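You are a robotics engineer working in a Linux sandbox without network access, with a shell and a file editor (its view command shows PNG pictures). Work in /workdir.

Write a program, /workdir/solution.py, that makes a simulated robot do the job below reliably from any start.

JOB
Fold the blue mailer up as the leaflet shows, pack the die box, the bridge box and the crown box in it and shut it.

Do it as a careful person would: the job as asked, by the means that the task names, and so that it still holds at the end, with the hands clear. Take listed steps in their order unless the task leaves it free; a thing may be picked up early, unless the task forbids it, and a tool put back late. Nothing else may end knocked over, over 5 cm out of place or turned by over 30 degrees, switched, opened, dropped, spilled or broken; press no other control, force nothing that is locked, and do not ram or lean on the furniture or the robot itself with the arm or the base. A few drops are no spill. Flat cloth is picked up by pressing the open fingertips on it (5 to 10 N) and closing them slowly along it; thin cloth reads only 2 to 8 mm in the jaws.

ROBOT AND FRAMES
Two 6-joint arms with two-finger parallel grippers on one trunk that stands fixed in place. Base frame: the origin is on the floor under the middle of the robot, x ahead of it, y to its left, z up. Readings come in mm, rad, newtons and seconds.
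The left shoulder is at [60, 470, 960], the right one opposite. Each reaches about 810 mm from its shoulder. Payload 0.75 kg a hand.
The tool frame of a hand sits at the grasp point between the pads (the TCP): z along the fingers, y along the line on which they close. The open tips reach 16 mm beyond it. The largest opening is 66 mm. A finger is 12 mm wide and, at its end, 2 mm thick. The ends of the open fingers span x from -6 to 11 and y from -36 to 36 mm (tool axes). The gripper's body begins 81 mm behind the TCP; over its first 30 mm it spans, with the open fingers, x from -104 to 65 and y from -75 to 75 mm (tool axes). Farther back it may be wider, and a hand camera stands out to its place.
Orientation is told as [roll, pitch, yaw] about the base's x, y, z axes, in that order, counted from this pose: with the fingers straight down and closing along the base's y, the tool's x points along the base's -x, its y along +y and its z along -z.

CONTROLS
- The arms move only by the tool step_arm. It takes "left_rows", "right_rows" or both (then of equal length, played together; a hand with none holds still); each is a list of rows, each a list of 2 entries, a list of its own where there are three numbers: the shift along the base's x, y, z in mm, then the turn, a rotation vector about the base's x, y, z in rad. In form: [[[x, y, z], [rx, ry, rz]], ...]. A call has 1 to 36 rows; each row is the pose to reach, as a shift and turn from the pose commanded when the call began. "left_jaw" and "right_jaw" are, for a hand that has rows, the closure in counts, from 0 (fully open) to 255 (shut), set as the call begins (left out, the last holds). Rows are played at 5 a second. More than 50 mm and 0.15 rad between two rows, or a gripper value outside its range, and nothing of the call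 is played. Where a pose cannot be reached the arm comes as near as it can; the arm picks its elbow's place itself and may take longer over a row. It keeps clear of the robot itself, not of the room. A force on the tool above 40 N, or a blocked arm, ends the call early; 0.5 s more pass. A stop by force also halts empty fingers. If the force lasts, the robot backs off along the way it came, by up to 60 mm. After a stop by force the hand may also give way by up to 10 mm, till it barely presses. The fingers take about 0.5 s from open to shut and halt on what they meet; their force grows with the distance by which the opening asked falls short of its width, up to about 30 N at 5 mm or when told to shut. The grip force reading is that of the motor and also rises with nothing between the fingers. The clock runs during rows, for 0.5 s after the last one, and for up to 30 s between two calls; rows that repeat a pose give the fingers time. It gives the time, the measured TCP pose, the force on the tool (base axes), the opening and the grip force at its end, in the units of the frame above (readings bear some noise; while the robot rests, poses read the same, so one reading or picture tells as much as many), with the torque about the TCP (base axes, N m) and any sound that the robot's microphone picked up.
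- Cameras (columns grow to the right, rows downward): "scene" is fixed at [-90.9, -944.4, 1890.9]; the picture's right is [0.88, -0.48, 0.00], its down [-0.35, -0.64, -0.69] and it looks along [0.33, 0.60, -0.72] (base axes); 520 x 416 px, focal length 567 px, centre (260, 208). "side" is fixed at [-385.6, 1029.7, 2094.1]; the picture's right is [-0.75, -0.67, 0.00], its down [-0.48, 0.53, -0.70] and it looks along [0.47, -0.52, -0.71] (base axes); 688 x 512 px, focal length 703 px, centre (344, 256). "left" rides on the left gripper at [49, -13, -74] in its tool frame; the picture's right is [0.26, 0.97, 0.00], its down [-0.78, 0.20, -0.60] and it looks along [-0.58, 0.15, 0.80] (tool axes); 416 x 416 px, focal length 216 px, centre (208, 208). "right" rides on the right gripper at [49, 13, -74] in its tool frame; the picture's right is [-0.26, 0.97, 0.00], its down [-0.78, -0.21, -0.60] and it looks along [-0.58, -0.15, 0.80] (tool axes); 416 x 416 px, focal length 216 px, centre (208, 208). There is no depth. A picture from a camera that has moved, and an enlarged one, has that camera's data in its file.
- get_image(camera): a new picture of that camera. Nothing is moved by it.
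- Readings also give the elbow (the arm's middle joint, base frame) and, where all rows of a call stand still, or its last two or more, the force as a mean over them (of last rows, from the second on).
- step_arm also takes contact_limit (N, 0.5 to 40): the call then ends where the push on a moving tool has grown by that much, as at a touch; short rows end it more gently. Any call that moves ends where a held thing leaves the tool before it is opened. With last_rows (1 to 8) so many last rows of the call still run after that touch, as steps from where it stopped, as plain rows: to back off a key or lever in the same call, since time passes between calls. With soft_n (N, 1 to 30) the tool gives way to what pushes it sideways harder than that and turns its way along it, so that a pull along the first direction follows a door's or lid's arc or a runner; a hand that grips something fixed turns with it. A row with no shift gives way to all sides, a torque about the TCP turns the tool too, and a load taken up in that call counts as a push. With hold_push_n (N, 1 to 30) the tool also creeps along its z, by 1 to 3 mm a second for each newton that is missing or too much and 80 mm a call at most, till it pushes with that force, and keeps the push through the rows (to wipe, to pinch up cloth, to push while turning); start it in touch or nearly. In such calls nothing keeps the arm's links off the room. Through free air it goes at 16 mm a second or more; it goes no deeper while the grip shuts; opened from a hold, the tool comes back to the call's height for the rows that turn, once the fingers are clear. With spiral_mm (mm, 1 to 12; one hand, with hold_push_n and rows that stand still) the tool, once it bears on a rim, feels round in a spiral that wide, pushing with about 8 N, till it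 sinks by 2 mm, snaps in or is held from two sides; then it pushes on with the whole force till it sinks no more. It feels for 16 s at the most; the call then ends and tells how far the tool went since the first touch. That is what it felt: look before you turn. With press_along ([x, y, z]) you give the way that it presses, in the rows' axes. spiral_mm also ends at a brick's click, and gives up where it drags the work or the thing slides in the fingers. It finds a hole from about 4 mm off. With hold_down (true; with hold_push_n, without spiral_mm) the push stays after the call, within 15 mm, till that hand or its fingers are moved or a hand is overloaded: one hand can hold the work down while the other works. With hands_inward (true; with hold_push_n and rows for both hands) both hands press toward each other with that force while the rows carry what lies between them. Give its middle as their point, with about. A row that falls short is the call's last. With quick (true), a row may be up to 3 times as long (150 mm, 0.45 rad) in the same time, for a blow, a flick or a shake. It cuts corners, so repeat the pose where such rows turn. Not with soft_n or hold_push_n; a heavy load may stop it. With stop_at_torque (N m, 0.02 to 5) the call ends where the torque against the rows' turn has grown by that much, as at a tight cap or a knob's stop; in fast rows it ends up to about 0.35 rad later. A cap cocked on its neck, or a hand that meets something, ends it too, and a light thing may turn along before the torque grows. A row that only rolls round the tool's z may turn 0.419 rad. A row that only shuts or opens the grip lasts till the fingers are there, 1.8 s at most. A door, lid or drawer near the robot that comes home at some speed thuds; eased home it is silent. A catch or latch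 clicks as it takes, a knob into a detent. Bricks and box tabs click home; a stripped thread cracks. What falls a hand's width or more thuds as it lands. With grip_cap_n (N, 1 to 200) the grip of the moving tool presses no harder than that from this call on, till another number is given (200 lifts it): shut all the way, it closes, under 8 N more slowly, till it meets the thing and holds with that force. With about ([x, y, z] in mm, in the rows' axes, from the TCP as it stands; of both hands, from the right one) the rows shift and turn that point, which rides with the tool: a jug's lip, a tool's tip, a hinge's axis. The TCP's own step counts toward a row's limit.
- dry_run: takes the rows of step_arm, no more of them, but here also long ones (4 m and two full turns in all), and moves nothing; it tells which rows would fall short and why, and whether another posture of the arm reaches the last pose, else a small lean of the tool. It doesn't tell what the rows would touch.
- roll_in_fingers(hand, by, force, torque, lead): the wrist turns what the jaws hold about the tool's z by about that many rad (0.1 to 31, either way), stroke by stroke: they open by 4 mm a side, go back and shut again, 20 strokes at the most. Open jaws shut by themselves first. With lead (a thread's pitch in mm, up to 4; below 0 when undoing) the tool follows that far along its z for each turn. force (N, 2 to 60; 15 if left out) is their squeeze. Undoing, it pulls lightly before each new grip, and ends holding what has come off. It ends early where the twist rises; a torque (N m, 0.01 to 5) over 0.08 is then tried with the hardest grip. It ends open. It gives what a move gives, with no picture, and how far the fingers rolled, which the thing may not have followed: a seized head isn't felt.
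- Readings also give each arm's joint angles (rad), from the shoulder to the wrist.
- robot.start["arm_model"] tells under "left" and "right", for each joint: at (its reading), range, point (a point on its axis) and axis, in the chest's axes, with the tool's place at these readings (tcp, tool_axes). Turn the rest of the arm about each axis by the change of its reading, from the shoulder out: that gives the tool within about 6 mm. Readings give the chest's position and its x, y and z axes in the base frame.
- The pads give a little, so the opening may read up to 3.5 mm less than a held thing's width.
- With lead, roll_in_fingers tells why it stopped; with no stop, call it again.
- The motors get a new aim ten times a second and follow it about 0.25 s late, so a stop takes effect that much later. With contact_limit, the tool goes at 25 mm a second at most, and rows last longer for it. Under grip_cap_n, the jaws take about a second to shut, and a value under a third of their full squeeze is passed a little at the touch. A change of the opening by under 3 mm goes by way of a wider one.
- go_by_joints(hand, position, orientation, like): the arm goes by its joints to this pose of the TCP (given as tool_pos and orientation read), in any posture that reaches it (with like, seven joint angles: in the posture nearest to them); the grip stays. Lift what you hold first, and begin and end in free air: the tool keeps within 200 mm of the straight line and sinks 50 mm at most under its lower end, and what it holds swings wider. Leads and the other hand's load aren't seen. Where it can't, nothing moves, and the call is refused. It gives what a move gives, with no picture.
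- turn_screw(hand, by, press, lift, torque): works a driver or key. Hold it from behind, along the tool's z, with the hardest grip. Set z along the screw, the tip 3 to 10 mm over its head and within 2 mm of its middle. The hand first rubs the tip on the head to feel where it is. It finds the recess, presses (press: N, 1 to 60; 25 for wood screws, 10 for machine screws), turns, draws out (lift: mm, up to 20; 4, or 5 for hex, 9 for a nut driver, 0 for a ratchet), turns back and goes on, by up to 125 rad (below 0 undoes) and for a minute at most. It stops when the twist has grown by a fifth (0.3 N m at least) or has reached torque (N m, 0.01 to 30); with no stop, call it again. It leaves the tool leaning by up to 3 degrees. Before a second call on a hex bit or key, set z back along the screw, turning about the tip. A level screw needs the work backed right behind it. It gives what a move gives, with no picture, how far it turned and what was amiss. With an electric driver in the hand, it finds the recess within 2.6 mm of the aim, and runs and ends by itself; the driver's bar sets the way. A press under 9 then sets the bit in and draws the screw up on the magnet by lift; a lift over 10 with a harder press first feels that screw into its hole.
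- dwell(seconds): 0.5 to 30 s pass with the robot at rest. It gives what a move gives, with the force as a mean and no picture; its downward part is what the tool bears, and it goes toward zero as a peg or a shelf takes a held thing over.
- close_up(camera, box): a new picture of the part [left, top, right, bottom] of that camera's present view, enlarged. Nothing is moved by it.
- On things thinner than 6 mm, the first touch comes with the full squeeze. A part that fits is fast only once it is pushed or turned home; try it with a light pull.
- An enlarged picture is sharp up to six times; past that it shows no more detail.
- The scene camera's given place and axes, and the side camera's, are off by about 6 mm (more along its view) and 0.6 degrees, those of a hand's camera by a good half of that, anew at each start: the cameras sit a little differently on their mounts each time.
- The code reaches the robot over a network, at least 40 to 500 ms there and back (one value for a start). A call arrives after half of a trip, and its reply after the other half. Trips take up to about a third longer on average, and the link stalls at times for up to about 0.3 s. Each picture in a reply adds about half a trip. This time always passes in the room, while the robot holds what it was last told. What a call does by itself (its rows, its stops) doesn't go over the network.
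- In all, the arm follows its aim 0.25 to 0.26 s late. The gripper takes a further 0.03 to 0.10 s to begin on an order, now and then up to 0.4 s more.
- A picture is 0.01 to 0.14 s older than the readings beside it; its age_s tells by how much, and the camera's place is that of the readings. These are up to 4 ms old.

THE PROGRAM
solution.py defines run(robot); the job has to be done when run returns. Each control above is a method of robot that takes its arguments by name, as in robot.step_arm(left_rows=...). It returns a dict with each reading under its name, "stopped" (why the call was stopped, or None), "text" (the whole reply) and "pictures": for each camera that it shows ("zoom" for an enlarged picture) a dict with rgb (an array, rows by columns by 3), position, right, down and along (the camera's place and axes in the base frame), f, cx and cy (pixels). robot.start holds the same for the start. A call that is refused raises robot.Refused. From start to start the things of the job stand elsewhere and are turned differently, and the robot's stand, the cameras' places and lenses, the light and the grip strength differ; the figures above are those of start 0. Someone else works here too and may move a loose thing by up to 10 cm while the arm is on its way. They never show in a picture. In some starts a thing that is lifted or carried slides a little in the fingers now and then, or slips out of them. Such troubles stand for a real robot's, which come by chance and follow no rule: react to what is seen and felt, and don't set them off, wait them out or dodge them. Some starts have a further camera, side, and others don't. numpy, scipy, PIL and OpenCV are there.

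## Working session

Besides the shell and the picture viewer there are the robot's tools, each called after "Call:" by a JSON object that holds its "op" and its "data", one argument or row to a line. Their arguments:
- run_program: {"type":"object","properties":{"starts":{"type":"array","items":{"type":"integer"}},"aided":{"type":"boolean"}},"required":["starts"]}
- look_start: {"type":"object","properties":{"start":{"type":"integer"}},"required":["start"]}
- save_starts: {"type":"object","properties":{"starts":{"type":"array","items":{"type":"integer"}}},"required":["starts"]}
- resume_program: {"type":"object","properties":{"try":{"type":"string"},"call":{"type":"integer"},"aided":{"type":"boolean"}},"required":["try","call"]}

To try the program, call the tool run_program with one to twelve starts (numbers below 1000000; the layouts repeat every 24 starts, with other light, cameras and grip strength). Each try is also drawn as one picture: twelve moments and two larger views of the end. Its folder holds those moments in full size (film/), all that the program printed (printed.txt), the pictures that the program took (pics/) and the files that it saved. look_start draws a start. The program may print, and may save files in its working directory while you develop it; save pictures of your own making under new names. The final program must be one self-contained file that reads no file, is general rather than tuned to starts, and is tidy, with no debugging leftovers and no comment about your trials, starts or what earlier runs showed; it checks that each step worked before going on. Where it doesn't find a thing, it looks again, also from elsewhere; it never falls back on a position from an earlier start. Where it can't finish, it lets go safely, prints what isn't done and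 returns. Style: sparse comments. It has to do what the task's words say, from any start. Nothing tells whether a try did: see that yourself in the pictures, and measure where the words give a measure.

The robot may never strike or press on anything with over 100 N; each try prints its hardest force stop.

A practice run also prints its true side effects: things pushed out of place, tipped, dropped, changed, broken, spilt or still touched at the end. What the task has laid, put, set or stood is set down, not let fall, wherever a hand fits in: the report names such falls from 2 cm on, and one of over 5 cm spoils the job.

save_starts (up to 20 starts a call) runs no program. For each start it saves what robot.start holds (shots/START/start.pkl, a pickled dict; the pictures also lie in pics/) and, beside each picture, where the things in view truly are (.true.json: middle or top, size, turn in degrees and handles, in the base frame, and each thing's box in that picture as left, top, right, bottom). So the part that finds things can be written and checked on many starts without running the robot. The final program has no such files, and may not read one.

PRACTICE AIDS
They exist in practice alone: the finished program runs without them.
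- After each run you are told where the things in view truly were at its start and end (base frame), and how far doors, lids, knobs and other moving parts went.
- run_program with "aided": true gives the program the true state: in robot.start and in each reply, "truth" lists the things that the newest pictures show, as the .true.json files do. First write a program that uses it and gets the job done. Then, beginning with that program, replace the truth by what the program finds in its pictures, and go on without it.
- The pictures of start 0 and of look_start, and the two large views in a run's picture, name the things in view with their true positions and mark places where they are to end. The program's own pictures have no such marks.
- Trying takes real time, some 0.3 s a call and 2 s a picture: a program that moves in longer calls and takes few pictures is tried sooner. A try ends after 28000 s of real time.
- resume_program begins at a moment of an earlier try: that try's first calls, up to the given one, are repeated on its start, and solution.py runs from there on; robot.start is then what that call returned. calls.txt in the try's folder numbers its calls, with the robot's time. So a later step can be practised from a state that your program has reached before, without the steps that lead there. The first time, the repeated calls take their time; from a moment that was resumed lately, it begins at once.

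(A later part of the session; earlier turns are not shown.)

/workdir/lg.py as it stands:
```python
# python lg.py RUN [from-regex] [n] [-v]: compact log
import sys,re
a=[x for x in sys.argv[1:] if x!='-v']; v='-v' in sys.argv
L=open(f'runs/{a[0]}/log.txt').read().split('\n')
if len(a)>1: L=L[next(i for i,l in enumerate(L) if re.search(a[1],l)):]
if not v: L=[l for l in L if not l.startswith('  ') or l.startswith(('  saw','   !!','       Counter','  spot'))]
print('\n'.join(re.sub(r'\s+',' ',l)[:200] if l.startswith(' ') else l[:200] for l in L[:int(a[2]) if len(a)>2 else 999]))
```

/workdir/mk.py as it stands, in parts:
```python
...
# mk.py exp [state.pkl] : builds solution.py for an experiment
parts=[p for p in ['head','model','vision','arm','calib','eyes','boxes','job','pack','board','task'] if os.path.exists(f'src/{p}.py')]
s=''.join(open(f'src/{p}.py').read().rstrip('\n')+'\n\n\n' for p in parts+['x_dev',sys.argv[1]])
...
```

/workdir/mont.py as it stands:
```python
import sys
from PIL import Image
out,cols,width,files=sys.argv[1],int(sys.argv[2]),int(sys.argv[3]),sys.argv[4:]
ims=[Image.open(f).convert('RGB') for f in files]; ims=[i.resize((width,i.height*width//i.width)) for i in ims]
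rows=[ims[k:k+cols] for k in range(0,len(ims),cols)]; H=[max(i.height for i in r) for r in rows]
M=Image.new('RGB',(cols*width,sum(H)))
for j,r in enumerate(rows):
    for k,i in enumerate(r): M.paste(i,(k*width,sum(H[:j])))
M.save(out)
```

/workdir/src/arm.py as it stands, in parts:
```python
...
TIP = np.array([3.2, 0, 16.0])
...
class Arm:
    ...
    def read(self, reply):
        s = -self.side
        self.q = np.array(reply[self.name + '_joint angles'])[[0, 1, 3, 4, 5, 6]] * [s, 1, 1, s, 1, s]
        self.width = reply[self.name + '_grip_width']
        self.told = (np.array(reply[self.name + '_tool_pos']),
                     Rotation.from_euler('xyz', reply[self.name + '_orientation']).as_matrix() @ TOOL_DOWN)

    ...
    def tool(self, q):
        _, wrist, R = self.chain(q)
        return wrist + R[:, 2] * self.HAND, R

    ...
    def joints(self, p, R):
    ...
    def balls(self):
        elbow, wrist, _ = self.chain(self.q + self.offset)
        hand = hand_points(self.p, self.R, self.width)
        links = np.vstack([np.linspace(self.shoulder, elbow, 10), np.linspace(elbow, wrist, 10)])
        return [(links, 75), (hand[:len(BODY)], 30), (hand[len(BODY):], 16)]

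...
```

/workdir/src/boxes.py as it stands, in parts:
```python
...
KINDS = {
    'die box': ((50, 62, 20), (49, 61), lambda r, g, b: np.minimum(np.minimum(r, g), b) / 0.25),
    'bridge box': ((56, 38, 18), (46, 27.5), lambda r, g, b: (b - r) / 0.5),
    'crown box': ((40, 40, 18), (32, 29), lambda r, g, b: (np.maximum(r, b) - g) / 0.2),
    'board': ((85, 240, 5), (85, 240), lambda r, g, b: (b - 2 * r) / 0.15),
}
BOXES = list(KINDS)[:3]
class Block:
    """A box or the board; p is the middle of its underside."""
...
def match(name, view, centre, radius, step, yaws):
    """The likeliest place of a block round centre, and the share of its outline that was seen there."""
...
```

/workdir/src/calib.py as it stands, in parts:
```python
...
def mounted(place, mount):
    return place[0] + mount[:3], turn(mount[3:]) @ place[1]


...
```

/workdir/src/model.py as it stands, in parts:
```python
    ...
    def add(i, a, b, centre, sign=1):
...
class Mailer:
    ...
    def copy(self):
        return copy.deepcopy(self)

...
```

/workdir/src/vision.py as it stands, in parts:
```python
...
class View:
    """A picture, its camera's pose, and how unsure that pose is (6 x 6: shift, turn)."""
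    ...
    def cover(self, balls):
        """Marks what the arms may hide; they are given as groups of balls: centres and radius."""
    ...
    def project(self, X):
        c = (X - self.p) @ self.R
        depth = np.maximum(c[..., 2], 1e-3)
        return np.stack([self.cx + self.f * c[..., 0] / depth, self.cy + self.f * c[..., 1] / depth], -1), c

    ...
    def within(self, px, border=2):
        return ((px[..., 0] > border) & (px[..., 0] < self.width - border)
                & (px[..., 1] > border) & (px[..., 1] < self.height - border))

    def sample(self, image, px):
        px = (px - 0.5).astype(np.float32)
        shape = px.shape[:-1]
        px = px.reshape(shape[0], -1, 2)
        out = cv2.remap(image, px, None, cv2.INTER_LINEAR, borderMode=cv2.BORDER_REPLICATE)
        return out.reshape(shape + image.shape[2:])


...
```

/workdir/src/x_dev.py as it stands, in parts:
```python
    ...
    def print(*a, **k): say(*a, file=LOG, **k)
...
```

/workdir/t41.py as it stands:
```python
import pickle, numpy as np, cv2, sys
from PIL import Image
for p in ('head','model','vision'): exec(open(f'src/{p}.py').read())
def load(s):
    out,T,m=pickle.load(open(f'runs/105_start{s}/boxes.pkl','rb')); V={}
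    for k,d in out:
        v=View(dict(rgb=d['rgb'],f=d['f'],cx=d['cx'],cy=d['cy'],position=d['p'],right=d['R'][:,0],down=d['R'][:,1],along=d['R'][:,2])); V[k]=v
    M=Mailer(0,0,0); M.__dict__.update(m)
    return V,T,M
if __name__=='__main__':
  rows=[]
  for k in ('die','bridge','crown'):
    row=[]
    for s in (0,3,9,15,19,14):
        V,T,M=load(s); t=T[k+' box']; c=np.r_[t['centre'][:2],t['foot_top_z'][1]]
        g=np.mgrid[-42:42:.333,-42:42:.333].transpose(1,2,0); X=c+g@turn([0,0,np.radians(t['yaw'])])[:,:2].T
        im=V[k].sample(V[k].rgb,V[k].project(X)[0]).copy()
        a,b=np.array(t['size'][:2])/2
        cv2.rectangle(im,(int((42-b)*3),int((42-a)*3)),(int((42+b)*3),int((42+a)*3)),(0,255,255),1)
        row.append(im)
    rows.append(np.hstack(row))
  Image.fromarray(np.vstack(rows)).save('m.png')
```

Call:
{"op": "resume_program", "data": {
  "try": "110_start7",
  "call": 760,
  "aided": true
}}

```text
start 7: the program ran to its end; ended at 1455 s after 50 calls; force stops 0; side effects: case board was pushed out of place; picture: runs/113_start7/film.png
truly, at the start (base frame, mm): blue mailer middle [403.0, 244.0, 741.0], turned -104.0 degrees; die box middle [592.0, -89.0, 755.0], turned -93.0 degrees; blue mailer inside top [407.0, 243.0, 743.0], turned -104.0 degrees; bridge box middle [508.0, -76.0, 754.0], turned -99.0 degrees; crown box middle [429.0, -64.0, 754.0], turned -105.0 degrees; blue mailer right inner wall middle [357.0, 57.0, 741.0], turned to 0.0 degrees (shut 90.0, open 0.0); dispatch board middle [513.0, -77.0, 742.0], turned -99.0 degrees; blue mailer right wall top middle [365.0, 92.0, 741.0], turned to 0.0 degrees (shut 90.0, open 0.0); blue mailer front wall middle [317.0, 265.0, 741.0], turned to 0.0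 degrees (shut 90.0, open 0.0); blue mailer right outer wall middle [374.0, 126.0, 741.0], turned to -0.0 degrees (shut 90.0, open 0.0); blue mailer back wall middle [489.0, 223.0, 741.0], turned to -0.0 degrees (shut 90.0, open 0.0); blue mailer right front ear middle [291.0, 158.0, 741.0], turned to -0.0 degrees (shut 90.0, open 0.0); blue mailer right back ear middle [461.0, 116.0, 741.0], turned to 0.0 degrees (shut 90.0, open 0.0); blue mailer left outer wall middle [432.0, 361.0, 741.0], turned to -0.0 degrees (shut 90.0, open 0.0); blue mailer left front ear middle [344.0, 372.0, 741.0], turned to -0.0 degrees (shut 90.0, open 0.0); blue mailer left back ear middle [514.0, 330.0, 741.0], turned to 0.0 degrees (shut 90.0, open 0.0)
truly, at the end (base frame, mm): blue mailer middle [398.0, 150.0, 742.0], turned -79.0 degrees; die box middle [369.0, 106.0, 753.0], turned -81.0 degrees; blue mailer inside top [402.0, 151.0, 743.0], turned -79.0 degrees; bridge box middle [404.0, 41.0, 752.0], turned -82.0 degrees; crown box middle [361.0, 38.0, 752.0], turned -82.0 degrees; blue mailer front wall middle [311.0, 133.0, 742.0], turned to 0.0 degrees (shut 90.0, open 0.0); blue mailer left front ear middle [290.0, 241.0, 742.0], turned to 0.2 degrees (shut 90.0, open 0.0); blue mailer left outer wall middle [374.0, 269.0, 742.0], turned to 0.0 degrees (shut 90.0, open 0.0); blue mailer left wall top middle [367.0, 304.0, 742.0], turned to -0.0 degrees (shut 90.0, open 0.0); blue mailer left back ear middle [465.0, 260.0, 764.0], turned to 65.6 degrees (shut 90.0, open 0.0); blue mailer right inner wall middle [435.0, -38.0, 742.0], turned to -0.1 degrees (shut 90.0, open 0.0); blue mailer left inner wall middle [362.0, 332.0, 761.0], turned to 38.1 degrees (shut 90.0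, open 0.0); blue mailer right front ear middle [333.0, 25.0, 742.0], turned to 0.1 degrees (shut 90.0, open 0.0); blue mailer back wall middle [485.0, 167.0, 742.0], turned to -0.0 degrees (shut 90.0, open 0.0); blue mailer right wall top middle [428.0, -4.0, 742.0], turned to 1.1 degrees (shut 90.0, open 0.0); blue mailer right outer wall middle [421.0, 31.0, 742.0], turned to 0.0 degrees (shut 90.0, open 0.0)
truly, parts that move: blue mailer right inner wall turns from 90 (shut) to 0 (open) degrees: 0 at the start, -0.1 to 0.1 on the way, -0.1 at the end; blue mailer right wall top turns from 90 (shut) to 0 (open) degrees: 0 at the start, -0.1 to 1.5 on the way, 1.1 at the end; blue mailer front wall turns from 90 (shut) to 0 (open) degrees: 0 at the start, 0 to 0.3 on the way, 0 at the end; blue mailer right outer wall turns from 90 (shut) to 0 (open) degrees: -0 at the start, -0.2 to 0.5 on the way, 0 at the end; blue mailer back wall turns from 90 (shut) to 0 (open) degrees: -0 at the start, -0.4 to 0.1 on the way, -0 at the end; blue mailer right front ear turns from 90 (shut) to 0 (open) degrees: -0 at the start, -0 to 0.6 on the way, 0.1 at the end; blue mailer right back ear turns from 90 (shut) to 0 (open) degrees: 0 at the start, 0 to 0.5 on the way, 0.4 at the end; blue mailer left outer wall turns from 90 (shut) to 0 (open) degrees: -0 at the start, -0.1 to 0.3 on the way, 0 at the end
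```

```bash
cd /workdir && ls runs | tail -4; cut -c1-200 runs/113_start7/log.txt | head -12; cat src/boxes.py
```

```text
110_start7
111_start3
112_start3
113_start7
-0.898475770365704 46.33451460980807 84.04520529911126
   s scene [398.0, 150.0, 742.0] -79.0 0 lbe=66 liw=38 rwt=1
   s side [398.0, 150.0, 742.0] -79.0 0 lbe=66 liw=38 rwt=1
shut the lid
     left z[0.0, -0.28, -0.96]>[-0.05, -0.28, -0.96] x[-0.   1.  -0.3] other at[ -0.  -83.5  66.9] z[0.0, 0.62, -0.79] x[-1.  0. -0.] gap 27
  t #771 at[ 83.1   9.2 208.1] e[-0.1 -0.8 -1.1] F[10. -9.  1.] w66.0 [398.0, 150.0, 742.0]  None None -0.0
  t #773 at[ 65.2   9.7 196.5] e[ 1.2 -0.3  0.1] F[10. -8. -0.] w66.0 [398.0, 150.0, 742.0]  None None -0.0
  t #775 at[ 30.9   9.4 177.4] e[ 0.2 -0.6 -0.5] F[ 8. -8. -1.] w66.0 [398.0, 150.0, 742.0]  None None -0.0
  t #777 at[ 11.1  10.6 160.3] e[2.1 0.6 0.7] F[ 7. -8. -2.] w66.0 [398.0, 150.0, 742.0]  None None -0.0
  t #779 at[ -4.3   9.9 140. ] e[ 1.1 -0.1  2.9] F[ 1. -0.  4.] w66.0 [398.0, 150.0, 742.0]  None None -0.0
  t #781 at[ -0.6  13.9 114.9] e[10.7  3.9  2.2] F[-0. -1.  5.] w66.0 [398.0, 150.0, 742.0]  None None -0.0
  t #783 at[  3.5  16.5 100. ] e[14.1  6.5  2. ] F[1. 0. 4.] w66.0 [398.0, 150.0, 742.0]  None None -0.0
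# ---------------------------------------------------------------- the other things
# name: size, the patch that marks its top, and how that stands out, from the logarithms of red, green and blue
KINDS = {
    'die box': ((50, 62, 20), (49, 61), lambda r, g, b: np.minimum(np.minimum(r, g), b) / 0.25),
    'bridge box': ((56, 38, 18), (46, 27.5), lambda r, g, b: (b - r) / 0.5),
    'crown box': ((40, 40, 18), (32, 29), lambda r, g, b: (np.maximum(r, b) - g) / 0.2),
    'board': ((85, 240, 5), (85, 240), lambda r, g, b: (b - 2 * r) / 0.15),
}
BOXES = list(KINDS)[:3]


class Block:
    """A box or the board; p is the middle of its underside."""

    def __init__(self, name, p, yaw):
        self.name, self.size, self.p, self.yaw = name, np.array(KINDS[name][0], float), np.array(p, float), yaw
        self.R, self.spot = turn(yaw * UP), (np.array(complex(*p[:2])), np.array(yaw))
        a, b = (np.linspace(-half, half, 2 + int(half / 4.5)) for half in self.size[:2] / 2)
        self.top = self.p + np.stack(np.broadcast_arrays(a[:, None], b, self.size[2]), -1).reshape(-1, 3) @ self.R.T

    def gap(self, points):
        """How far, seen from above, the nearest of these points is; below zero if it lies inside."""
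        off = np.abs((points - self.p) @ self.R[:, :2]) - self.size[:2] / 2
        return (np.linalg.norm(np.maximum(off, 0), axis=1) + np.minimum(off.max(1), 0)).min()


def from_above(view, centre, half, step):
    """The view laid on the level plane through centre, as logarithms of its colours, and where it shows nothing."""
    offsets = np.arange(-half, half + 1) * step
    px, c = view.project(centre + np.stack(np.broadcast_arrays(offsets[:, None], offsets, 0), -1))
    px = np.clip(px, -5, 2000)
    hidden = ~view.within(px) | (c[..., 2] < 30) | (view.sample(view.dark, px) > 0.5)
    return np.log(view.sample(view.rgb, px).astype(np.float32) + 8), hidden


def match(name, view, centre, radius, step, yaws):
    """The likeliest place of a block round centre, and the share of its outline that was seen there."""
    size, patch, contrast = KINDS[name]
    a, b = np.array(patch) / 2 / step
    half, span = int(radius / step + np.hypot(a, b) + 6), max(1, round((4 if name == 'board' else 1.7) / step))
    colours, hidden = from_above(view, centre + size[2] * UP, half, step)
    image = cv2.GaussianBlur(contrast(*colours.transpose(2, 0, 1)), (0, 0), 0.6)
    image[hidden & (colours.max(2) < np.median(colours.max(2)) - 0.5)] = np.nan
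    near = np.hypot(*np.mgrid[-half:half + 1, -half:half + 1]) * step <= radius

    def shifted(values, rows, columns):
        return cv2.warpAffine(values, np.float32([[1, 0, -columns], [0, 1, -rows]]), values.shape)

    best = -1, None
    for yaw in yaws:
        spun = cv2.warpAffine(image, cv2.getRotationMatrix2D((half, half), -np.degrees(yaw), 1), image.shape)
        down, across = (np.nan_to_num(np.tanh(np.roll(spun, -span, k) - np.roll(spun, span, k))) for k in (0, 1))
        down, across = cv2.blur(down, (int(1.7 * b) | 1, 1)), cv2.blur(across, (1, int(1.7 * a) | 1))
        sides = np.array([shifted(down, -a, 0), -shifted(down, a, 0), shifted(across, 0, -b), -shifted(across, 0, b)])
        score = (sides.sum(0) + sides.min(0)) / 5 * near
        at = np.unravel_index(score.argmax(), score.shape)
        if score[at] > best[0]:
            best = score[at], Block(name, centre + turn(yaw * UP) @ np.r_[(np.array(at) - half) * step, 0], yaw)
    return best


def spot(name, views, centre, radius):
    """Searches the views for a block that stands level with centre."""
    step, found = 3.5 if name == 'board' else 1.7, [(0, None)]
    for view in views:
        _, rough = match(name, view, centre, radius, step, np.radians(np.arange(0, 180, 4 if name == 'board' else 7.5)))
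        found.append(match(name, view, rough.p, 3 * step, step / 3, rough.yaw + np.radians(np.arange(-5, 5.1, 0.7))))
    score, block = max(found, key=lambda entry: entry[0])
    return block if score > (0.55 if name == 'board' else 0.72) else None


def table_edges(views, blank):
    """The bounds of the bare table: x toward the robot, x behind the blank, y to the right."""
    centre, half, step = np.array([450, 50, TABLE]), 110, 4
    x, y = centre[:2, None] + np.arange(-half, half + 1) * step
    beside = cdist(np.stack(np.broadcast_arrays(x[:, None], y), -1).reshape(-1, 2), blank.cloud()[::3, :2]).min(1)
    beside = beside.reshape(len(x), len(y))
    votes = 0
    for view in views:
        colours, hidden = from_above(view, centre, half, step)
        looks = np.stack([colours[..., 0] - colours[..., 2], colours[..., 1]], -1)
        sample = ~hidden & (beside > 15) & (beside < 60) & (x[:, None] > blank.p[0])
        if sample.sum() > 150:
            warmth, light = (looks - np.median(looks[sample], 0)).transpose(2, 0, 1)
            votes = votes + np.where((np.abs(warmth) < 0.09) & (light > -0.35), 1, -1) * (~hidden & (beside > 12))
    along = votes[:, np.abs(y - 150) < 270].sum(1)
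    near = x[np.cumsum(along[x < blank.p[0]]).argmin()]
    far = x[np.cumsum(votes[:, np.abs(y - 170) < 90].sum(1) * (x > blank.p[0])).argmax()]
    right = y[np.cumsum(votes[(x > near + 10) & (x < near + 420)].sum(0)[y < 0]).argmin()]
    return near - 8, max(far, blank.cloud()[:, 0].max()), right
```

```bash
cd /workdir && python lg.py 110_start7 '^raise the left inner' 75 -v | cut -c1-190 | grep -v -e Counter -e '^ left z' | head -80
```

```text
raise the left inner wall
 excess 0.1 0
 shut #111 at[ -2.2 195.8 -0.6] e[-2.2 2.1 -0.9] F[ 0. -1. 27.] w60.0 [409.0, 154.0, 742.0] 0.7
 half #113 at[ -2.7 178.2 9. ] e[ -2.7 -10.9 -3.3] F[-2. 10. 21.] w60.0 [425.0, 141.0, 742.0] 17.6
 flip #115 at[ -2.2 168.9 23.8] e[ -2.2 -10.5 -2.9] F[-1. 4. 17.] w59.8 [424.0, 141.0, 742.0] 49.4
 resync left [0.4 0.1 1.1 0.1]
 guesses [3474, 3470]
 saw z5 #122 t225 [412.8 150.4] 10.4 e[-6.2 -0.6 -0.5] 0.4 0.85 li=21
raise the left inner wall
 excess 0.1 0
 shut #127 at[ -1.1 191.1 -1.1] e[-1.1 1. -1.3] F[-2. -0. 30.] w57.5 [419.0, 154.0, 742.0] 21.8
 half #129 at[ -1.5 175.4 8.3] e[-1.5 -8.9 -3.6] F[-2. 12. 21.] w55.5 [433.0, 144.0, 742.0] 41.6
 !! 130 stopped in row 2 (left hand): the force on the tool passed its limit at 40 [array([-2., 1., 11.]), array([1., 4., 1.])] []
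could not raise the left inner wall: a move was cut short: stopped in row 2 (left hand): the force on the tool passed its limit at 40 N (the readings are from after the stop); the commanded 
 saw z6 #136 t254 [429.5 137.8] 14.5 e[-6.5 -0.2 -0.5] 0.5 0.87
bring the blank into place
 resync left [1.4 1.5 1.5 1. ]
 saw z7 #149 t276 [409.9 149.6] 8.2 e[-6.1 -0.4 0.5] 0.2 0.85
raise the left inner wall
 excess -0.0 0
 shut #156 at[ -1. 188.9 -0.8] e[-1. -1.1 -1. ] F[-3. 1. 24.] w58.4 [416.0, 151.0, 742.0] 21.3
 half #158 at[ -3. 174.8 8.3] e[ -3. -10. -3.7] F[-2. 11. 19.] w56.7 [428.0, 142.0, 742.0] 40.1
 flip #160 at[ -3.1 164.1 20.9] e[ -3.1 -10.7 -4.5] F[-1. 3. 18.] w52.3 [428.0, 139.0, 742.0] 73.6
 guesses [3445, 3439]
 saw z8 #166 t310 [418.2 148.1] 10.9 e[-6.8 -0.9 -0.5] 0.9 0.86 li=37
raise the front wall
 excess 0.1 0
 shut #173 at[-92.2 26.2 -2.1] e[-0.2 1.2 -2.3] F[-0. 2. 19.] w62.1 [424.0, 149.0, 742.0] 0.2
 half #175 at[-72.4 31.6 7.8] e[15.8 6.6 -4.9] F[-8. 2. 18.] w62.1 [440.0, 151.0, 741.0] 17.1
 !! 176 stopped in row 10 (left hand): the held thing left the tool; the commanded [array([ 9., -5., 2.]), array([-1., -0., -0.])] []
could not raise the front wall: a move was cut short: stopped in row 10 (left hand): the held thing left the tool; the commanded pose is now the measured one
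 saw z9 #182 t341 [435.4 150.8] 7.0 e[-6.6 -0.2 -0.5] 1.0 0.89 fr=11
bring the blank into place
 resync left [0.4 1.4 0.7 0.3]
 saw z10 #195 t364 [406.2 149.5] 8.0 e[-6.8 -0.5 -0.5] 0.0 0.85
fold the front wall
could not fold the front wall: the hands cannot get at the front
 saw z11 #199 t368 [406. 149.3] 8.0 e[-7. -0.7 -0.5] 0.0 0.85
make room to fold the front wall
 saw z12 #211 t389 [403.5 150.1] 7.6 e[-6.5 -0.9 -0.5] 0.6 0.84
fold the front wall
could not fold the front wall: the hands cannot get at the front
 saw z13 #215 t393 [403.3 150. ] 7.6 e[-6.7 -1. -0.5] 0.6 0.86
make room to fold the front wall
 saw z14 #230 t418 [412.4 152.7] 7.8 e[-6.6 -0.3 -0.5] 0.8 0.86
fold the front wall
 saw z15 #243 t448 [410. 158.2] 7.0 e[-47. 0.2 -0.5] 13.0 0.06 fr=87(16)
 saw z16 #243 t448 [450.7 158.3] -5.5 e[-6.3 0.3 -0.5] 0.5 0.73 fr=32(16)
bring the blank into place
 saw z17 #256 t471 [416.3 153. ] 7.9 e[-6.7 -1. -0.5] 0.9 0.84 fr=16 lbe=81
fold the front wall
 saw z18 #269 t498 [414.4 151.7] 7.8 e[-38.6 -1.3 -0.5] 10.8 0.05 fr=88(37) ba=-3(1)
 saw z19 #269 t498 [447.1 152.9] -2.6 e[-5.9 -0.1 -0.5] 0.4 0.87 fr=37
bring the blank into place
 saw z20 #281 t520 [414.8 150.7] 8.0 e[-6.2 -0.3 0.5] 1.0 0.85
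fold the front wall
 saw z21 #293 t546 [426.4 150.2] 4.4 e[-6.6 -0.8 -0.5] 0.4 0.85 fr=65(63)
fold the left front ear
 saw z22 #312 t591 [426.9 149.2] 4.0 e[-6.1 0.2 0.5] 1.0 0.85 lfe=82(79)
prop the front wall on its right ear
 saw z23 #330 t630 [429. 149.9] 3.5 e[-6. -1.1 -5.5] 0.5 0.73 fr=75(70) lfe=82(79) rfe=-63(-66) rbe=4?
fold the left back ear
 resync right [0.9 0. 1.2 0.2]
 saw z24 #344 t664 [428.7 148.7] 2.7 e[-6.3 -0.3 -5.5] 0.7 0.74 lfe=83(79) lbe=86(89) rw=4?
move the blank between the hands
 saw z25 #357 t682 [383.5 117.4] 5.1 e[-5.5 -0.6 -4.5] 1.1 0.72 lfe=83(79) ro=4(-0)
fold the back wall
```

```bash
cd /workdir && grep -n "get_image\|close_up" runs/110_start1/calls.txt | awk '$1+0>=484 && $1+0<=600' | awk '{print $1 $4}' | tr '\n' ' ' | cut -c1-900; echo; ls runs/110_start1/pics | grep png | awk -F_ '$1>=530 && $1<=640' | tr '\n' ' '; sed -n 1,119p src/eyes.py
```

```text
484:484get_image 488:488get_image 491:491get_image 492:492close_up 493:493close_up 495:495get_image 497:497get_image 498:498close_up 499:499close_up 501:501get_image 503:503get_image 504:504close_up 505:505close_up 507:507get_image 509:509get_image 510:510close_up 511:511close_up 513:513get_image 515:515get_image 516:516close_up 517:517close_up 519:519get_image 522:522get_image 525:525get_image 526:526close_up 527:527close_up 529:529get_image 531:531get_image 535:535get_image 540:540close_up 541:541close_up 542:542get_image 543:543get_image 549:549get_image 553:553get_image 554:554close_up 555:555close_up 557:557get_image 560:560get_image 561:561close_up 562:562close_up 565:565get_image 568:568get_image 569:569close_up 570:570close_up 573:573get_image 577:577get_image 578:578close_up 579:579close_up 582:582get_image 585:585get_image 586:586close_up 587:587close_up 590:590get_image 595:59

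530_left.png 531_right.png 534_right.png 538_right.png 542_right.png 543_zoom.png 544_zoom.png 546_right.png 548_right.png 549_zoom.png 550_zoom.png 552_right.png 554_right.png 555_zoom.png 556_zoom.png 558_right.png 561_right.png 562_zoom.png 563_zoom.png 565_right.png 567_right.png 568_zoom.png 569_zoom.png 571_right.png 574_right.png 577_right.png 578_zoom.png 579_zoom.png 581_right.png 584_right.png 588_right.png 593_zoom.png 594_zoom.png 595_left.png 596_right.png 602_right.png 606_right.png 607_zoom.png 608_zoom.png 610_right.png 614_right.png 615_zoom.png 616_zoom.png 619_right.png 622_right.png 623_zoom.png 624_zoom.png 627_right.png 631_right.png 632_zoom.png 633_zoom.png 636_right.png 640_right.png # ---------------------------------------------------------------- looking
GAZE, PAST_FINGERS = unit([-0.4, 0, 0.92]), unit([-0.17, 0, 1])
EYE = np.array([46.0, 0, -90])


def bearing(vector):
    return np.degrees(np.arctan2(vector[1], vector[0]))


class Watcher(Body):
    """The robot with its cameras and what it knows of the mailer."""

    def __init__(self, robot):
        super().__init__(robot)
        self.fixed = {name: View(picture) for name, picture in robot.start['pictures'].items()
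                      if name in ('scene', 'side')}
        self.trusted = set()
        self.mailer = Mailer(380, 200, 0)

    def hand_view(self, arm):
        picture = self.call('get_image', camera=arm.name)['pictures'][arm.name]
        view = View(picture)
        view.place = arm.camera(picture)
        p, R = arm.tool(arm.q + arm.offset)
        cp, cR = mounted(view.place, arm.mount)
        view.p, view.R = p + R @ cp, R @ cR
        view.cov = np.diag([0.7] * 3 + [0.003] * 3) ** 2
        view.cover(self.left.balls() + self.right.balls())
        return view

    def fixed_view(self, name, centre=None, radius=None):
        """A fixed camera's picture, whole or enlarged round a point."""
        known = self.fixed[name]
        if centre is None:
            view = View(self.call('get_image', camera=name)['pictures'][name])
        else:
            px, c = known.project(centre)
            size = np.array([known.width, known.height])
            half = min(radius * known.f / c[2] / known.height, 0.5) * size
            px = np.clip(px, half, size - half)
            box = [int(k) for k in (*(px - half), *(px + half))]
            view = View(self.call('close_up', camera=name, box=box)['pictures']['zoom'])
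        view.p, view.R = known.p.copy(), known.R.copy()
        view.cov = np.diag([1.0] * 3 + [0.0005] * 3) ** 2
        view.cover(self.left.balls() + self.right.balls())
        return view

    def viewpoint(self, arm, R, target, distance, gaze=GAZE):
        """A pose with these axes from which the hand's camera sees the target, drawn back till it is in reach."""
        p = target - R @ (EYE + gaze * distance)
        while arm.joints(p, R)[2] < 0.55:
            p = p + 10 * unit(arm.shoulder + [150, 0, -50] - p)
        return p, R

    def park(self, *arms):
        self.move({arm: [self.parking(arm)] for arm in arms})

    def parking(self, arm):
        return np.array([350, 70 + 480 * arm.side, 930.0]), pointing(-70 * arm.side)

    def find_blank(self):
        for arm in self.arms:
            self.jump(arm, *self.parking(arm))
        self.move({arm: [arm.aim] for arm in self.arms}, jaws={arm: OPEN for arm in self.arms})
        for y in (None, 400, 250):
            if y:
                self.move({self.left: [((300, y, 1020), pointing(-40))]})
            for views in ([self.fixed_view(name) for name in self.fixed], [self.hand_view(self.left)]):
                self.mailer, score = locate(self.mailer, views, np.radians(np.arange(-180, 180, 6)))
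                if score > 0.45:
                    return
        raise Trouble('the blank was not found')

    def align(self, view, shift, twist):
        """Corrects a poorly known camera by the flat blank; tells whether enough of that was seen."""
        m = self.mailer
        seen, _ = locate(m, [view], m.yaw + np.radians([-8, -4, 0, 4, 8]))
        if np.linalg.norm(seen.p - m.p) < 130:
            spin = turn([0, 0, m.yaw - seen.yaw])
            view.p, view.R = m.p + spin @ (view.p - seen.p), spin @ view.R
        view.cov = np.diag([shift] * 3 + [twist] * 3) ** 2
        fit(m, [view], unsure(), reaches=(25, 20, 15, 12, 8, 5, 3, 2, 1.5, 1.5))
        return view.found.sum() > max(100, 0.45 * view.expected.sum())

    def calibrate(self):
        """Pictures of the flat blank from several poses tell where hands and cameras truly are."""
        poses = {self.left: [(-70, 90, 0), (-90, 55, -100), (-110, 75, 0), (-30, 70, 60), (0, 90, 0)],
                 self.right: [(70, 90, 0), (70, 58, 100), (90, 75, 20), (60, 60, -80), (40, 85, 0)]}
        for attempt in range(3):
            shots, views = [], {arm: [] for arm in self.arms}
            for k in range(5):
                self.move({arm: [self.viewpoint(arm, pointing(*poses[arm][k]),
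                                                self.mailer.p + [40, 90 * arm.side, 0], 250 + 30 * attempt)]
                           for arm in self.arms}, rest=1)
                for arm in self.arms:
                    view = self.hand_view(arm)
                    views[arm].append(view)
                    if self.align(view, 25, 0.06):
                        shots.append((arm, arm.q, view.place, view))
            fingers = {}
            for arm in self.arms:
                fingers[arm], arm.mount = finger_errors(views[arm], views[arm][0].place)
            misfit = adjust(self.arms, self.mailer, shots, fingers) if shots else []
            good = [shot[0] for shot, error in zip(shots, misfit) if error < 2]
            print('calibration misfit', np.round(misfit, 1))
            if min(good.count(arm) for arm in self.arms) >= 4:
                break
            self.find_blank()
        else:
            raise Trouble('the arms could not be calibrated')

    def calibrate_fixed(self):
        for name, known in self.fixed.items():
            view = self.fixed_view(name, self.mailer.at(70, 0, 0), 270)
            if self.align(view, 20, 0.02):
                known.p, known.R = view.p, view.R
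                self.trusted.add(name)
```

```bash
cd /workdir && python mont.py m.png 4 400 runs/110_start1/pics/{542,546,548,584,606,614,622,631}_right.png
```

```text
(no output)
```

View /workdir/m.png

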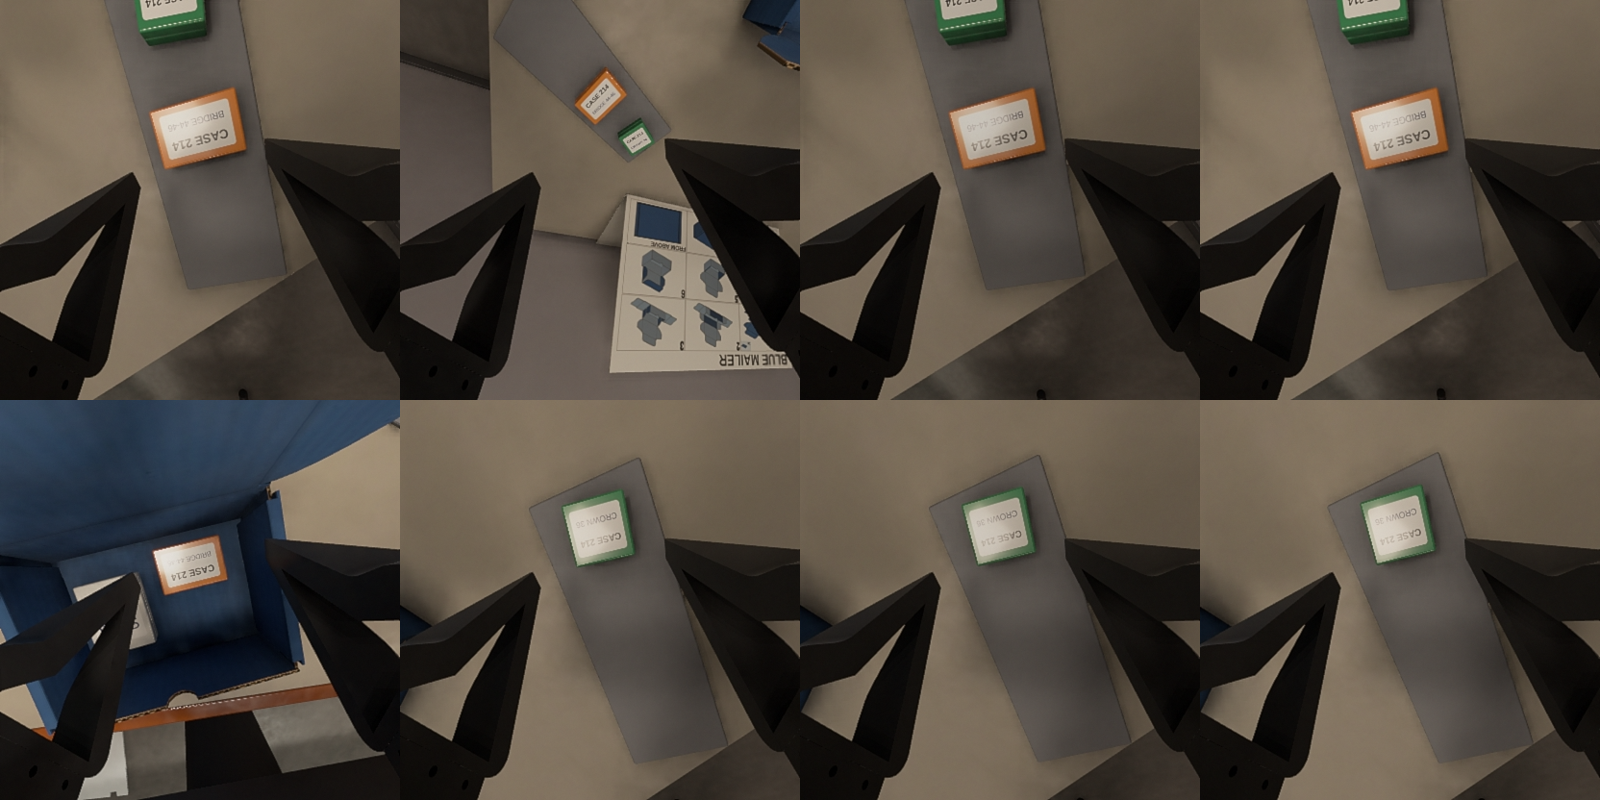

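```bash
cd /workdir && ls t*.py | tr '\n' ' '; grep -l "spot(" t*.py; sed -n 1,60p src/vision.py; cat runs/110_start1/pics/614_right.json
```

```text
t1.py t10.py t11.py t12.py t13.py t14.py t15.py t16.py t17.py t18.py t19.py t2.py t20.py t21.py t3.py t30.py t31.py t32.py t33.py t34.py t35.py t36.py t37.py t38.py t39.py t4.py t40.py t41.py t42.py t43.py t44.py t45.py t46.py t5.py t6.py t7.py t8.py t9.py top.py t42.py


# ---------------------------------------------------------------- seeing the mailer
class View:
    """A picture, its camera's pose, and how unsure that pose is (6 x 6: shift, turn)."""

    def __init__(self, picture):
        self.rgb = np.asarray(picture['rgb'])
        self.f, self.cx, self.cy = picture['f'], picture['cx'], picture['cy']
        self.p = np.array(picture['position'], float)
        axes = np.column_stack([picture['right'], picture['down'], picture['along']])
        self.R = Rotation.from_matrix(axes).as_matrix()
        self.cov = np.diag([6.0] * 3 + [0.01] * 3) ** 2
        self.height, self.width = self.rgb.shape[:2]
        r, g, b = cv2.GaussianBlur(self.rgb.astype(np.float32), (0, 0), 0.7).transpose(2, 0, 1)
        plain = (b < 1.1 * r) & (b > 0.6 * r) & (g > 45)
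        ratio = np.median(b[plain] / r[plain]) if plain.sum() > 500 else 0.85
        self.blue = b - ratio * r
        self.tint = self.blue / (b + 8) * np.clip((b - 1.02 * g) / (0.12 * b + 1), 0, 1)
        self.dim = g < 0.75 * np.percentile(g, 85)
        self.cover([])

    def cover(self, balls):
        """Marks what the arms may hide; they are given as groups of balls: centres and radius."""
        mask = np.zeros(self.tint.shape, np.uint8)
        for centres, radius in balls:
            px, c = self.project(centres)
            for centre, depth in zip(px[c[:, 2] > 15], c[c[:, 2] > 15, 2]):
                cv2.circle(mask, centre.astype(int).tolist(), int(radius * self.f / depth), 1, -1)
        self.dark = (mask & (self.tint < 0.2) & self.dim).astype(np.float32)
        self.votes = np.where(self.tint > 0.25, 1, self.dark - 1)[::2, ::2]

    def project(self, X):
        c = (X - self.p) @ self.R
        depth = np.maximum(c[..., 2], 1e-3)
        return np.stack([self.cx + self.f * c[..., 0] / depth, self.cy + self.f * c[..., 1] / depth], -1), c

    def ray(self, x, y):
        x, y = np.asarray(x, float), np.asarray(y, float)
        return np.stack([(x - self.cx) / self.f, (y - self.cy) / self.f, np.ones_like(x)], -1) @ self.R.T

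    def on_plane(self, x, y, z):
        d = self.ray(x, y)
        return self.p + d * ((z - self.p[2]) / d[..., 2])[..., None]

    def within(self, px, border=2):
        return ((px[..., 0] > border) & (px[..., 0] < self.width - border)
                & (px[..., 1] > border) & (px[..., 1] < self.height - border))

    def sample(self, image, px):
        px = (px - 0.5).astype(np.float32)
        shape = px.shape[:-1]
        px = px.reshape(shape[0], -1, 2)
        out = cv2.remap(image, px, None, cv2.INTER_LINEAR, borderMode=cv2.BORDER_REPLICATE)
        return out.reshape(shape + image.shape[2:])


def cast(frames, eye, X, own):
    """For sight lines to the points X: is another panel in front of them, is one behind."""
    Rs, ps = frames
{"position": [594.4, -90.1, 895.8], "right": [0.6351, -0.7582, -0.1473], "down": [-0.7203, -0.6502, 0.2415], "along": [-0.2788, -0.0473, -0.9592], "f": 216.4, "cx": 208.0, "cy": 208.0, "age_s": 0.047}
```

```bash
cd /workdir && head -12 t42.py; cat > t47.py <<'EOF'
# collects hand views of the boxes on the board (packing stage) and scores the detector
import sys, glob, json, pickle, re, os
from PIL import Image
src = ''.join(open(f'src/{p}.py').read() + '\n' for p in ['head','model','vision','arm','calib','eyes','boxes'])
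exec(src)
def make(cls, dd):
    o = cls.__new__(cls); o.__dict__.update(dd); return o
def cases():
    out = []
    for run in sorted(glob.glob('runs/109_*') + glob.glob('runs/110_*')):
        log = open(run + '/log.txt').read()
        if 'pack the die' not in log: continue
        first = int(re.findall(r'saw z\d+ #(\d+)', log[:log.index('pack the die')])[-1])
        st = pickle.load(open(f'{run}/state_{first}.pkl', 'rb')); arm = make(Arm, st['_arms'][1])
        place = None
        for f in sorted(glob.glob(run + '/v*.pkl')):
            d = pickle.load(open(f, 'rb'))
            for v in d['views'].values():
                if 'place' in v and v['place'][0][1] > 0: place = v['place']
            if place: break
        spots = {}
        for n, x, y, yaw in re.findall(r'spot (\w+ box) \[ *([-\d.]+) +([-\d.]+) +745\. *\] (-?\d+)', log[log.index('pack the die'):]):
            spots.setdefault(n, (float(x), float(y), float(yaw)))
        seen = set()
        for f in sorted(glob.glob(run + '/pics/*_right.png'), key=lambda f: int(os.path.basename(f).split('_')[0])):
            if int(os.path.basename(f).split('_')[0]) < first + 20: continue
            j = json.load(open(f[:-3] + 'json')); key = tuple(np.round(np.array(j['position']) / 25))
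            if key in seen or j['position'][1] > 20 or j['position'][2] < 870: continue
            seen.add(key); j['rgb'] = np.array(Image.open(f).convert('RGB')); v = View(j)
            R = v.R @ place[1].T; p = v.p - R @ place[0]; off, arm.offset = arm.offset, np.zeros(6)
            arm.q = arm.joints(p + R @ TIP, R); arm.offset = off; arm.width = 66
            p, R = arm.tool(arm.q + off); cp, cR = mounted(place, arm.mount); v.p, v.R = p + R @ cp, R @ cR
            v.cover(arm.balls())
            out.append((f, v, spots))
    return out
if __name__ == '__main__':
    C = cases(); pickle.dump([(f, v.__dict__, s) for f, v, s in C], open('boxviews.pkl', 'wb')); print(len(C))
EOF
python t47.py
```

```text
__name__='x'; exec(open('t41.py').read()); exec(open('src/boxes.py').read())
import time
np.set_printoptions(precision=1,suppress=True,linewidth=200)
for s in (0,3,6,9,15,19,14):
    V,T,M=load(s); bias=M.p[:2]-T['blue mailer']['centre'][:2]
    for v in V.values(): v.dark=(v.rgb.max(2)<55).astype(np.float32)
    t0=time.time()
    print(s,'bias',bias,'edges',table_edges([V[k] for k in ('scene','side','over') if k in V],M), [table_edges([V[k]],M) for k in ('scene','over','over2')])
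    for name in KINDS:
        t=T['dispatch board' if name=='board' else name]; o=[]
        for k in ('scene','side','over',name.split()[0]):
            if k not in V: continue
112
```

```bash
cd /workdir && cat > t48.py <<'EOF'
import sys; __name__ = 'x'; exec(open('t47.py').read())
C = [(f, make(View, v), s) for f, v, s in pickle.load(open('boxviews.pkl', 'rb'))]
VAR = {
 'bridge box': {'old': lambda r, g, b: (b - r) / 0.5, 'a': lambda r, g, b: (b - r) / 0.25, 'b': lambda r, g, b: (b - r) / 0.15},
 'crown box': {'old': lambda r, g, b: (np.maximum(r, b) - g) / 0.2, 'a': lambda r, g, b: (np.maximum(r, b) - g) / 0.1, 'b': lambda r, g, b: (r - g) / 0.12, 'c': lambda r, g, b: (r + b - 2 * g) / 0.2},
 'die box': {'old': lambda r, g, b: np.minimum(np.minimum(r, g), b) / 0.25, 'a': lambda r, g, b: np.minimum(np.minimum(r, g), b) / 0.15}}
def score(name, view, centre, radius):
    step = 1.7
    _, rough = match(name, view, centre, radius, step, np.radians(np.arange(0, 180, 7.5)))
    return match(name, view, rough.p, 3 * step, step / 3, rough.yaw + np.radians(np.arange(-5, 5.1, 0.7)))
res = collections.defaultdict(list)
for f, v, spots in C:
    for k, name in enumerate(BOXES):
        if name not in spots: continue
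        x, y, yaw = spots[name]; p = np.array([x, y, 745.]); px, c = v.project(Block(name, p, np.radians(yaw)).top)
        if not (v.within(px).all() and v.sample(v.dark, px[None]).mean() < .1): continue
        row = []
        for tag, fn in VAR[name].items():
            KINDS[name] = (*KINDS[name][:2], fn)
            s, b = score(name, v, p, 110); row.append((s, np.linalg.norm(b.p - p)))
        res[name].append((f, row))
pickle.dump(res, open('boxscores.pkl', 'wb'))
for name, rows in res.items():
    print(name, list(VAR[name]), len(rows))
    for j, tag in enumerate(VAR[name]):
        t = sorted(r[j][0] for _, r in rows if r[j][1] < 6); fl = sorted(r[j][0] for _, r in rows if r[j][1] >= 6)
        print('  ', tag, 'true', len(t), np.round(t[:8], 2), 'false', np.round(fl[-6:], 2))
EOF
time python t48.py
```

```text
bridge box ['old', 'a', 'b'] 2
   old true 0 [] false [0.12 0.13]
   a true 0 [] false [0.21 0.25]
   b true 0 [] false [0.27 0.38]
die box ['old', 'a'] 2
   old true 0 [] false [0.15 0.18]
   a true 0 [] false [0.19 0.22]
crown box ['old', 'a', 'b', 'c'] 1
   old true 1 [0.97] false []
   a true 1 [1.] false []
   b true 1 [1.] false []
   c true 1 [1.] false []
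real	0m1.181s
user	0m1.099s
sys	0m0.236s
```

```bash
cd /workdir && cat > t49.py <<'EOF'
import sys; __name__ = 'x'; exec(open('t47.py').read())
C = [(f, make(View, v), s) for f, v, s in pickle.load(open('boxviews.pkl', 'rb'))]
np.set_printoptions(precision=1, suppress=True)
for f, v, spots in C[:14]:
    j = json.load(open(f[:-3] + 'json'))
    print(f, v.p, j['position'], {n: v.project(np.array([x, y, 760.]))[0] for n, (x, y, _) in spots.items()})
print(collections.Counter(f.split('/')[1] for f, _, _ in C))
EOF
python t49.py
```

```text
runs/109_start14/pics/515_right.png [406.8 -14.  913.5] [411.3, -10.5, 916.8] {'die box': array([574.2, -10.7]), 'bridge box': array([ 825.5, -499. ]), 'crown box': array([ 4771.3, -8191.7])}
runs/109_start14/pics/521_right.png [293.3  12.2 960.5] [292.7, 11.2, 964.5] {'die box': array([-159.7,  -75.5]), 'bridge box': array([-125.2,   68.3]), 'crown box': array([-105.9,  147. ])}
runs/109_start14/pics/547_right.png [ 369.3 -165.3  890.3] [367.8, -163.7, 895.7] {'die box': array([210.1, 140.2]), 'bridge box': array([225.4, 252.4]), 'crown box': array([234.6, 317.4])}
runs/109_start14/pics/575_right.png [ 483.5 -179.1  894.2] [486.5, -178.7, 898.1] {'die box': array([231.7, 255.1]), 'bridge box': array([202.1, 133.9]), 'crown box': array([158.7, -40.8])}
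runs/109_start14/pics/579_right.png [ 394.  -212.8 1024. ] [391.9, -213.1, 1027.0] {'die box': array([237.9,   9.7]), 'bridge box': array([209.6, 103.7]), 'crown box': array([193. , 159.6])}
runs/109_start14/pics/582_right.png [ 477.1 -153.4  893.5] [477.1, -152.7, 899.9] {'die box': array([158.5, -56.9]), 'bridge box': array([206.3, 134.3]), 'crown box': array([235.5, 249.1])}
runs/109_start14/pics/605_right.png [ 337.8  -42.9 1034.8] [337.2, -44.2, 1038.3] {'die box': array([   7.4, -100.7]), 'bridge box': array([-0.3, 22.8]), 'crown box': array([-4.5, 95.6])}
runs/109_start14/pics/608_right.png [ 411.3  -68.8 1031.1] [411.0, -70.1, 1034.7] {'die box': array([  68.4, -181.1]), 'bridge box': array([ 58.8, -11.5]), 'crown box': array([54. , 79.2])}
runs/109_start14/pics/612_right.png [ 544.7 -200.6  885.5] [548.2, -201.9, 887.1] {'die box': array([566.7,   6.1]), 'bridge box': array([350.3,  86.9]), 'crown box': array([204.6, 141.8])}
runs/109_start14/pics/661_right.png [319.    5.9 962.7] [320.3, 4.9, 965.9] {'die box': array([-251.7, -435.3]), 'bridge box': array([-264.3, -172. ]), 'crown box': array([-269.9,  -34.5])}
runs/109_start14/pics/668_right.png [367.9  -3.9 937.4] [375.9, -10.0, 937.7] {'die box': array([-33401791. ,  38432071.3]), 'bridge box': array([-27134242. ,  50403416.7]), 'crown box': array([-296.2, 1665.9])}
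runs/109_start14/pics/688_right.png [266.5   6.3 929.5] [265.2, 4.5, 932.9] {'die box': array([-535.9, -233.1]), 'bridge box': array([-297.2,   37.1]), 'crown box': array([-208.9,  136.4])}
runs/109_start15/pics/458_right.png [292.1  18.6 976.7] [291.7, 18.7, 980.1] {'die box': array([-129.3, -398.6]), 'bridge box': array([-113.5, -110.3]), 'crown box': array([-105. ,   22.8])}
runs/109_start15/pics/473_right.png [289.6   9.7 962.4] [289.1, 9.7, 966.0] {'die box': array([-176.3, -424.6]), 'bridge box': array([-144.8, -104.1]), 'crown box': array([-129.5,   36.8])}
Counter({'109_start14': 12, '109_start6': 11, '109_start8': 11, '110_start19': 10, '110_start29': 10, '110_start7': 10, '109_start15': 9, '110_start1': 9, '110_start26': 9, '110_start33': 9, '110_start21': 7, '110_start28': 5})
```

```bash
cd /workdir && sed -i 's/v.sample(v.dark, px\[None\]).mean() < .1/(v.sample(v.rgb, px[None]).max(-1) < 45).mean() < .15/' t48.py && time python t48.py
```

```text
die box ['old', 'a'] 23
   old true 13 [0.57 0.58 0.68 0.7  0.77 0.82 0.84 0.85] false [0.48 0.51 0.53 0.54 0.56 0.59]
   a true 13 [0.63 0.63 0.79 0.81 0.85 0.87 0.89 0.91] false [0.55 0.56 0.58 0.58 0.6  0.6 ]
bridge box ['old', 'a', 'b'] 27
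   old true 22 [0.61 0.64 0.64 0.66 0.69 0.7  0.71 0.74] false [0.12 0.12 0.13 0.2  0.23]
   a true 22 [0.78 0.81 0.82 0.83 0.84 0.87 0.89 0.89] false [0.21 0.23 0.25 0.31 0.38]
   b true 22 [0.88 0.9  0.91 0.92 0.94 0.94 0.96 0.96] false [0.27 0.32 0.37 0.38 0.47]
crown box ['old', 'a', 'b', 'c'] 29
   old true 29 [0.56 0.7  0.71 0.73 0.79 0.79 0.81 0.82] false []
   a true 29 [0.8  0.88 0.89 0.89 0.93 0.94 0.95 0.95] false []
   b true 29 [0.75 0.85 0.86 0.86 0.92 0.92 0.92 0.93] false []
   c true 29 [0.83 0.85 0.86 0.87 0.91 0.93 0.93 0.94] false []
real	0m10.409s
user	0m10.030s
sys	0m0.536s
```

```bash
cd /workdir && ls shots | tr '\n' ' '; ls shots/3 shots/3/pics; cat > t50.py <<'EOF'
import sys; __name__ = 'x'; exec(open('t47.py').read())
VAR = {
 'bridge box': {'old': lambda r, g, b: (b - r) / 0.5, 'a': lambda r, g, b: (b - r) / 0.25},
 'crown box': {'old': lambda r, g, b: (np.maximum(r, b) - g) / 0.2, 'a': lambda r, g, b: (np.maximum(r, b) - g) / 0.1},
 'die box': {'old': lambda r, g, b: np.minimum(np.minimum(r, g), b) / 0.25, 'a': lambda r, g, b: np.minimum(np.minimum(r, g), b) / 0.18}}
def score(name, view, centre, radius):
    step = 1.7
    _, rough = match(name, view, centre, radius, step, np.radians(np.arange(0, 180, 7.5)))
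    return match(name, view, rough.p, 3 * step, step / 3, rough.yaw + np.radians(np.arange(-5, 5.1, 0.7)))
res = collections.defaultdict(list)
for f in sorted(glob.glob('runs/109_*/v00.pkl') + glob.glob('runs/110_*/v00.pkl')):
    d = pickle.load(open(f, 'rb')); st = pickle.load(open(sorted(glob.glob(os.path.dirname(f) + '/state_*.pkl'), key=lambda s: int(s.split('_')[-1][:-4]))[0], 'rb'))
    for k, v in d['views'].items():
        v = make(View, v); v.dark = (v.rgb.max(2) < 55).astype(np.float32)
        if 'place' in v.__dict__: continue
        for name in BOXES:
            p, yaw = st['_blocks'][name]; px = v.project(Block(name, p, yaw).top)[0]
            rgb = v.rgb.copy(); cv2.fillConvexPoly(rgb, cv2.convexHull(((px - px.mean(0)) * 1.4 + px.mean(0)).astype(np.int32)), np.median(rgb.reshape(-1, 3), 0).tolist())
            w = copy.copy(v); w.rgb = rgb
            for tag, fn in VAR[name].items():
                KINDS[name] = (*KINDS[name][:2], fn)
                s, b = score(name, w, np.array([480, -50, 745.]), 330)
                if np.linalg.norm(b.p - p) > 25: res[name, tag, 'false'].append(s)
                if v.within(px).all(): res[name, tag, 'true'].append(score(name, v, p, 15)[0])
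for k, r in sorted(res.items()): print(k, len(r), np.round(sorted(r)[-6:] if k[2] == 'false' else sorted(r)[:10], 2))
EOF
time python t50.py
```

```text
0 1 10 11 12 13 14 15 16 17 18 19 2 20 21 22 23 3 4 5 6 7 8 9 shots/3:
pics
start.pkl

shots/3/pics:
000_left.json
000_left.png
000_left.true.json
000_right.json
000_right.png
000_right.true.json
000_scene.json
000_scene.png
000_scene.true.json
000_side.json
000_side.png
000_side.true.json
('bridge box', 'a', 'false') 34 [0.45 0.45 0.46 0.47 0.47 0.5 ]
('bridge box', 'a', 'true') 33 [0.03 0.04 0.17 0.17 0.2  0.21 0.43 0.57 0.57 0.58]
('bridge box', 'old', 'false') 26 [0.33 0.33 0.34 0.34 0.34 0.34]
('bridge box', 'old', 'true') 33 [0.02 0.02 0.14 0.14 0.15 0.17 0.39 0.46 0.47 0.55]
('crown box', 'a', 'false') 39 [0.61 0.64 0.65 0.66 0.66 0.72]
('crown box', 'a', 'true') 28 [0.04 0.06 0.11 0.12 0.14 0.21 0.22 0.24 0.26 0.3 ]
('crown box', 'old', 'false') 40 [0.47 0.5  0.51 0.52 0.52 0.56]
('crown box', 'old', 'true') 28 [0.02 0.03 0.06 0.07 0.1  0.17 0.18 0.19 0.24 0.26]
('die box', 'a', 'false') 40 [0.63 0.66 0.66 0.69 0.71 0.72]
('die box', 'a', 'true') 24 [0.11 0.17 0.22 0.35 0.59 0.63 0.84 0.97 0.97 0.98]
('die box', 'old', 'false') 40 [0.61 0.61 0.61 0.66 0.69 0.7 ]
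('die box', 'old', 'true') 24 [0.11 0.14 0.21 0.3  0.54 0.61 0.82 0.91 0.91 0.93]
real	0m39.089s
user	0m45.375s
sys	0m6.317s
```

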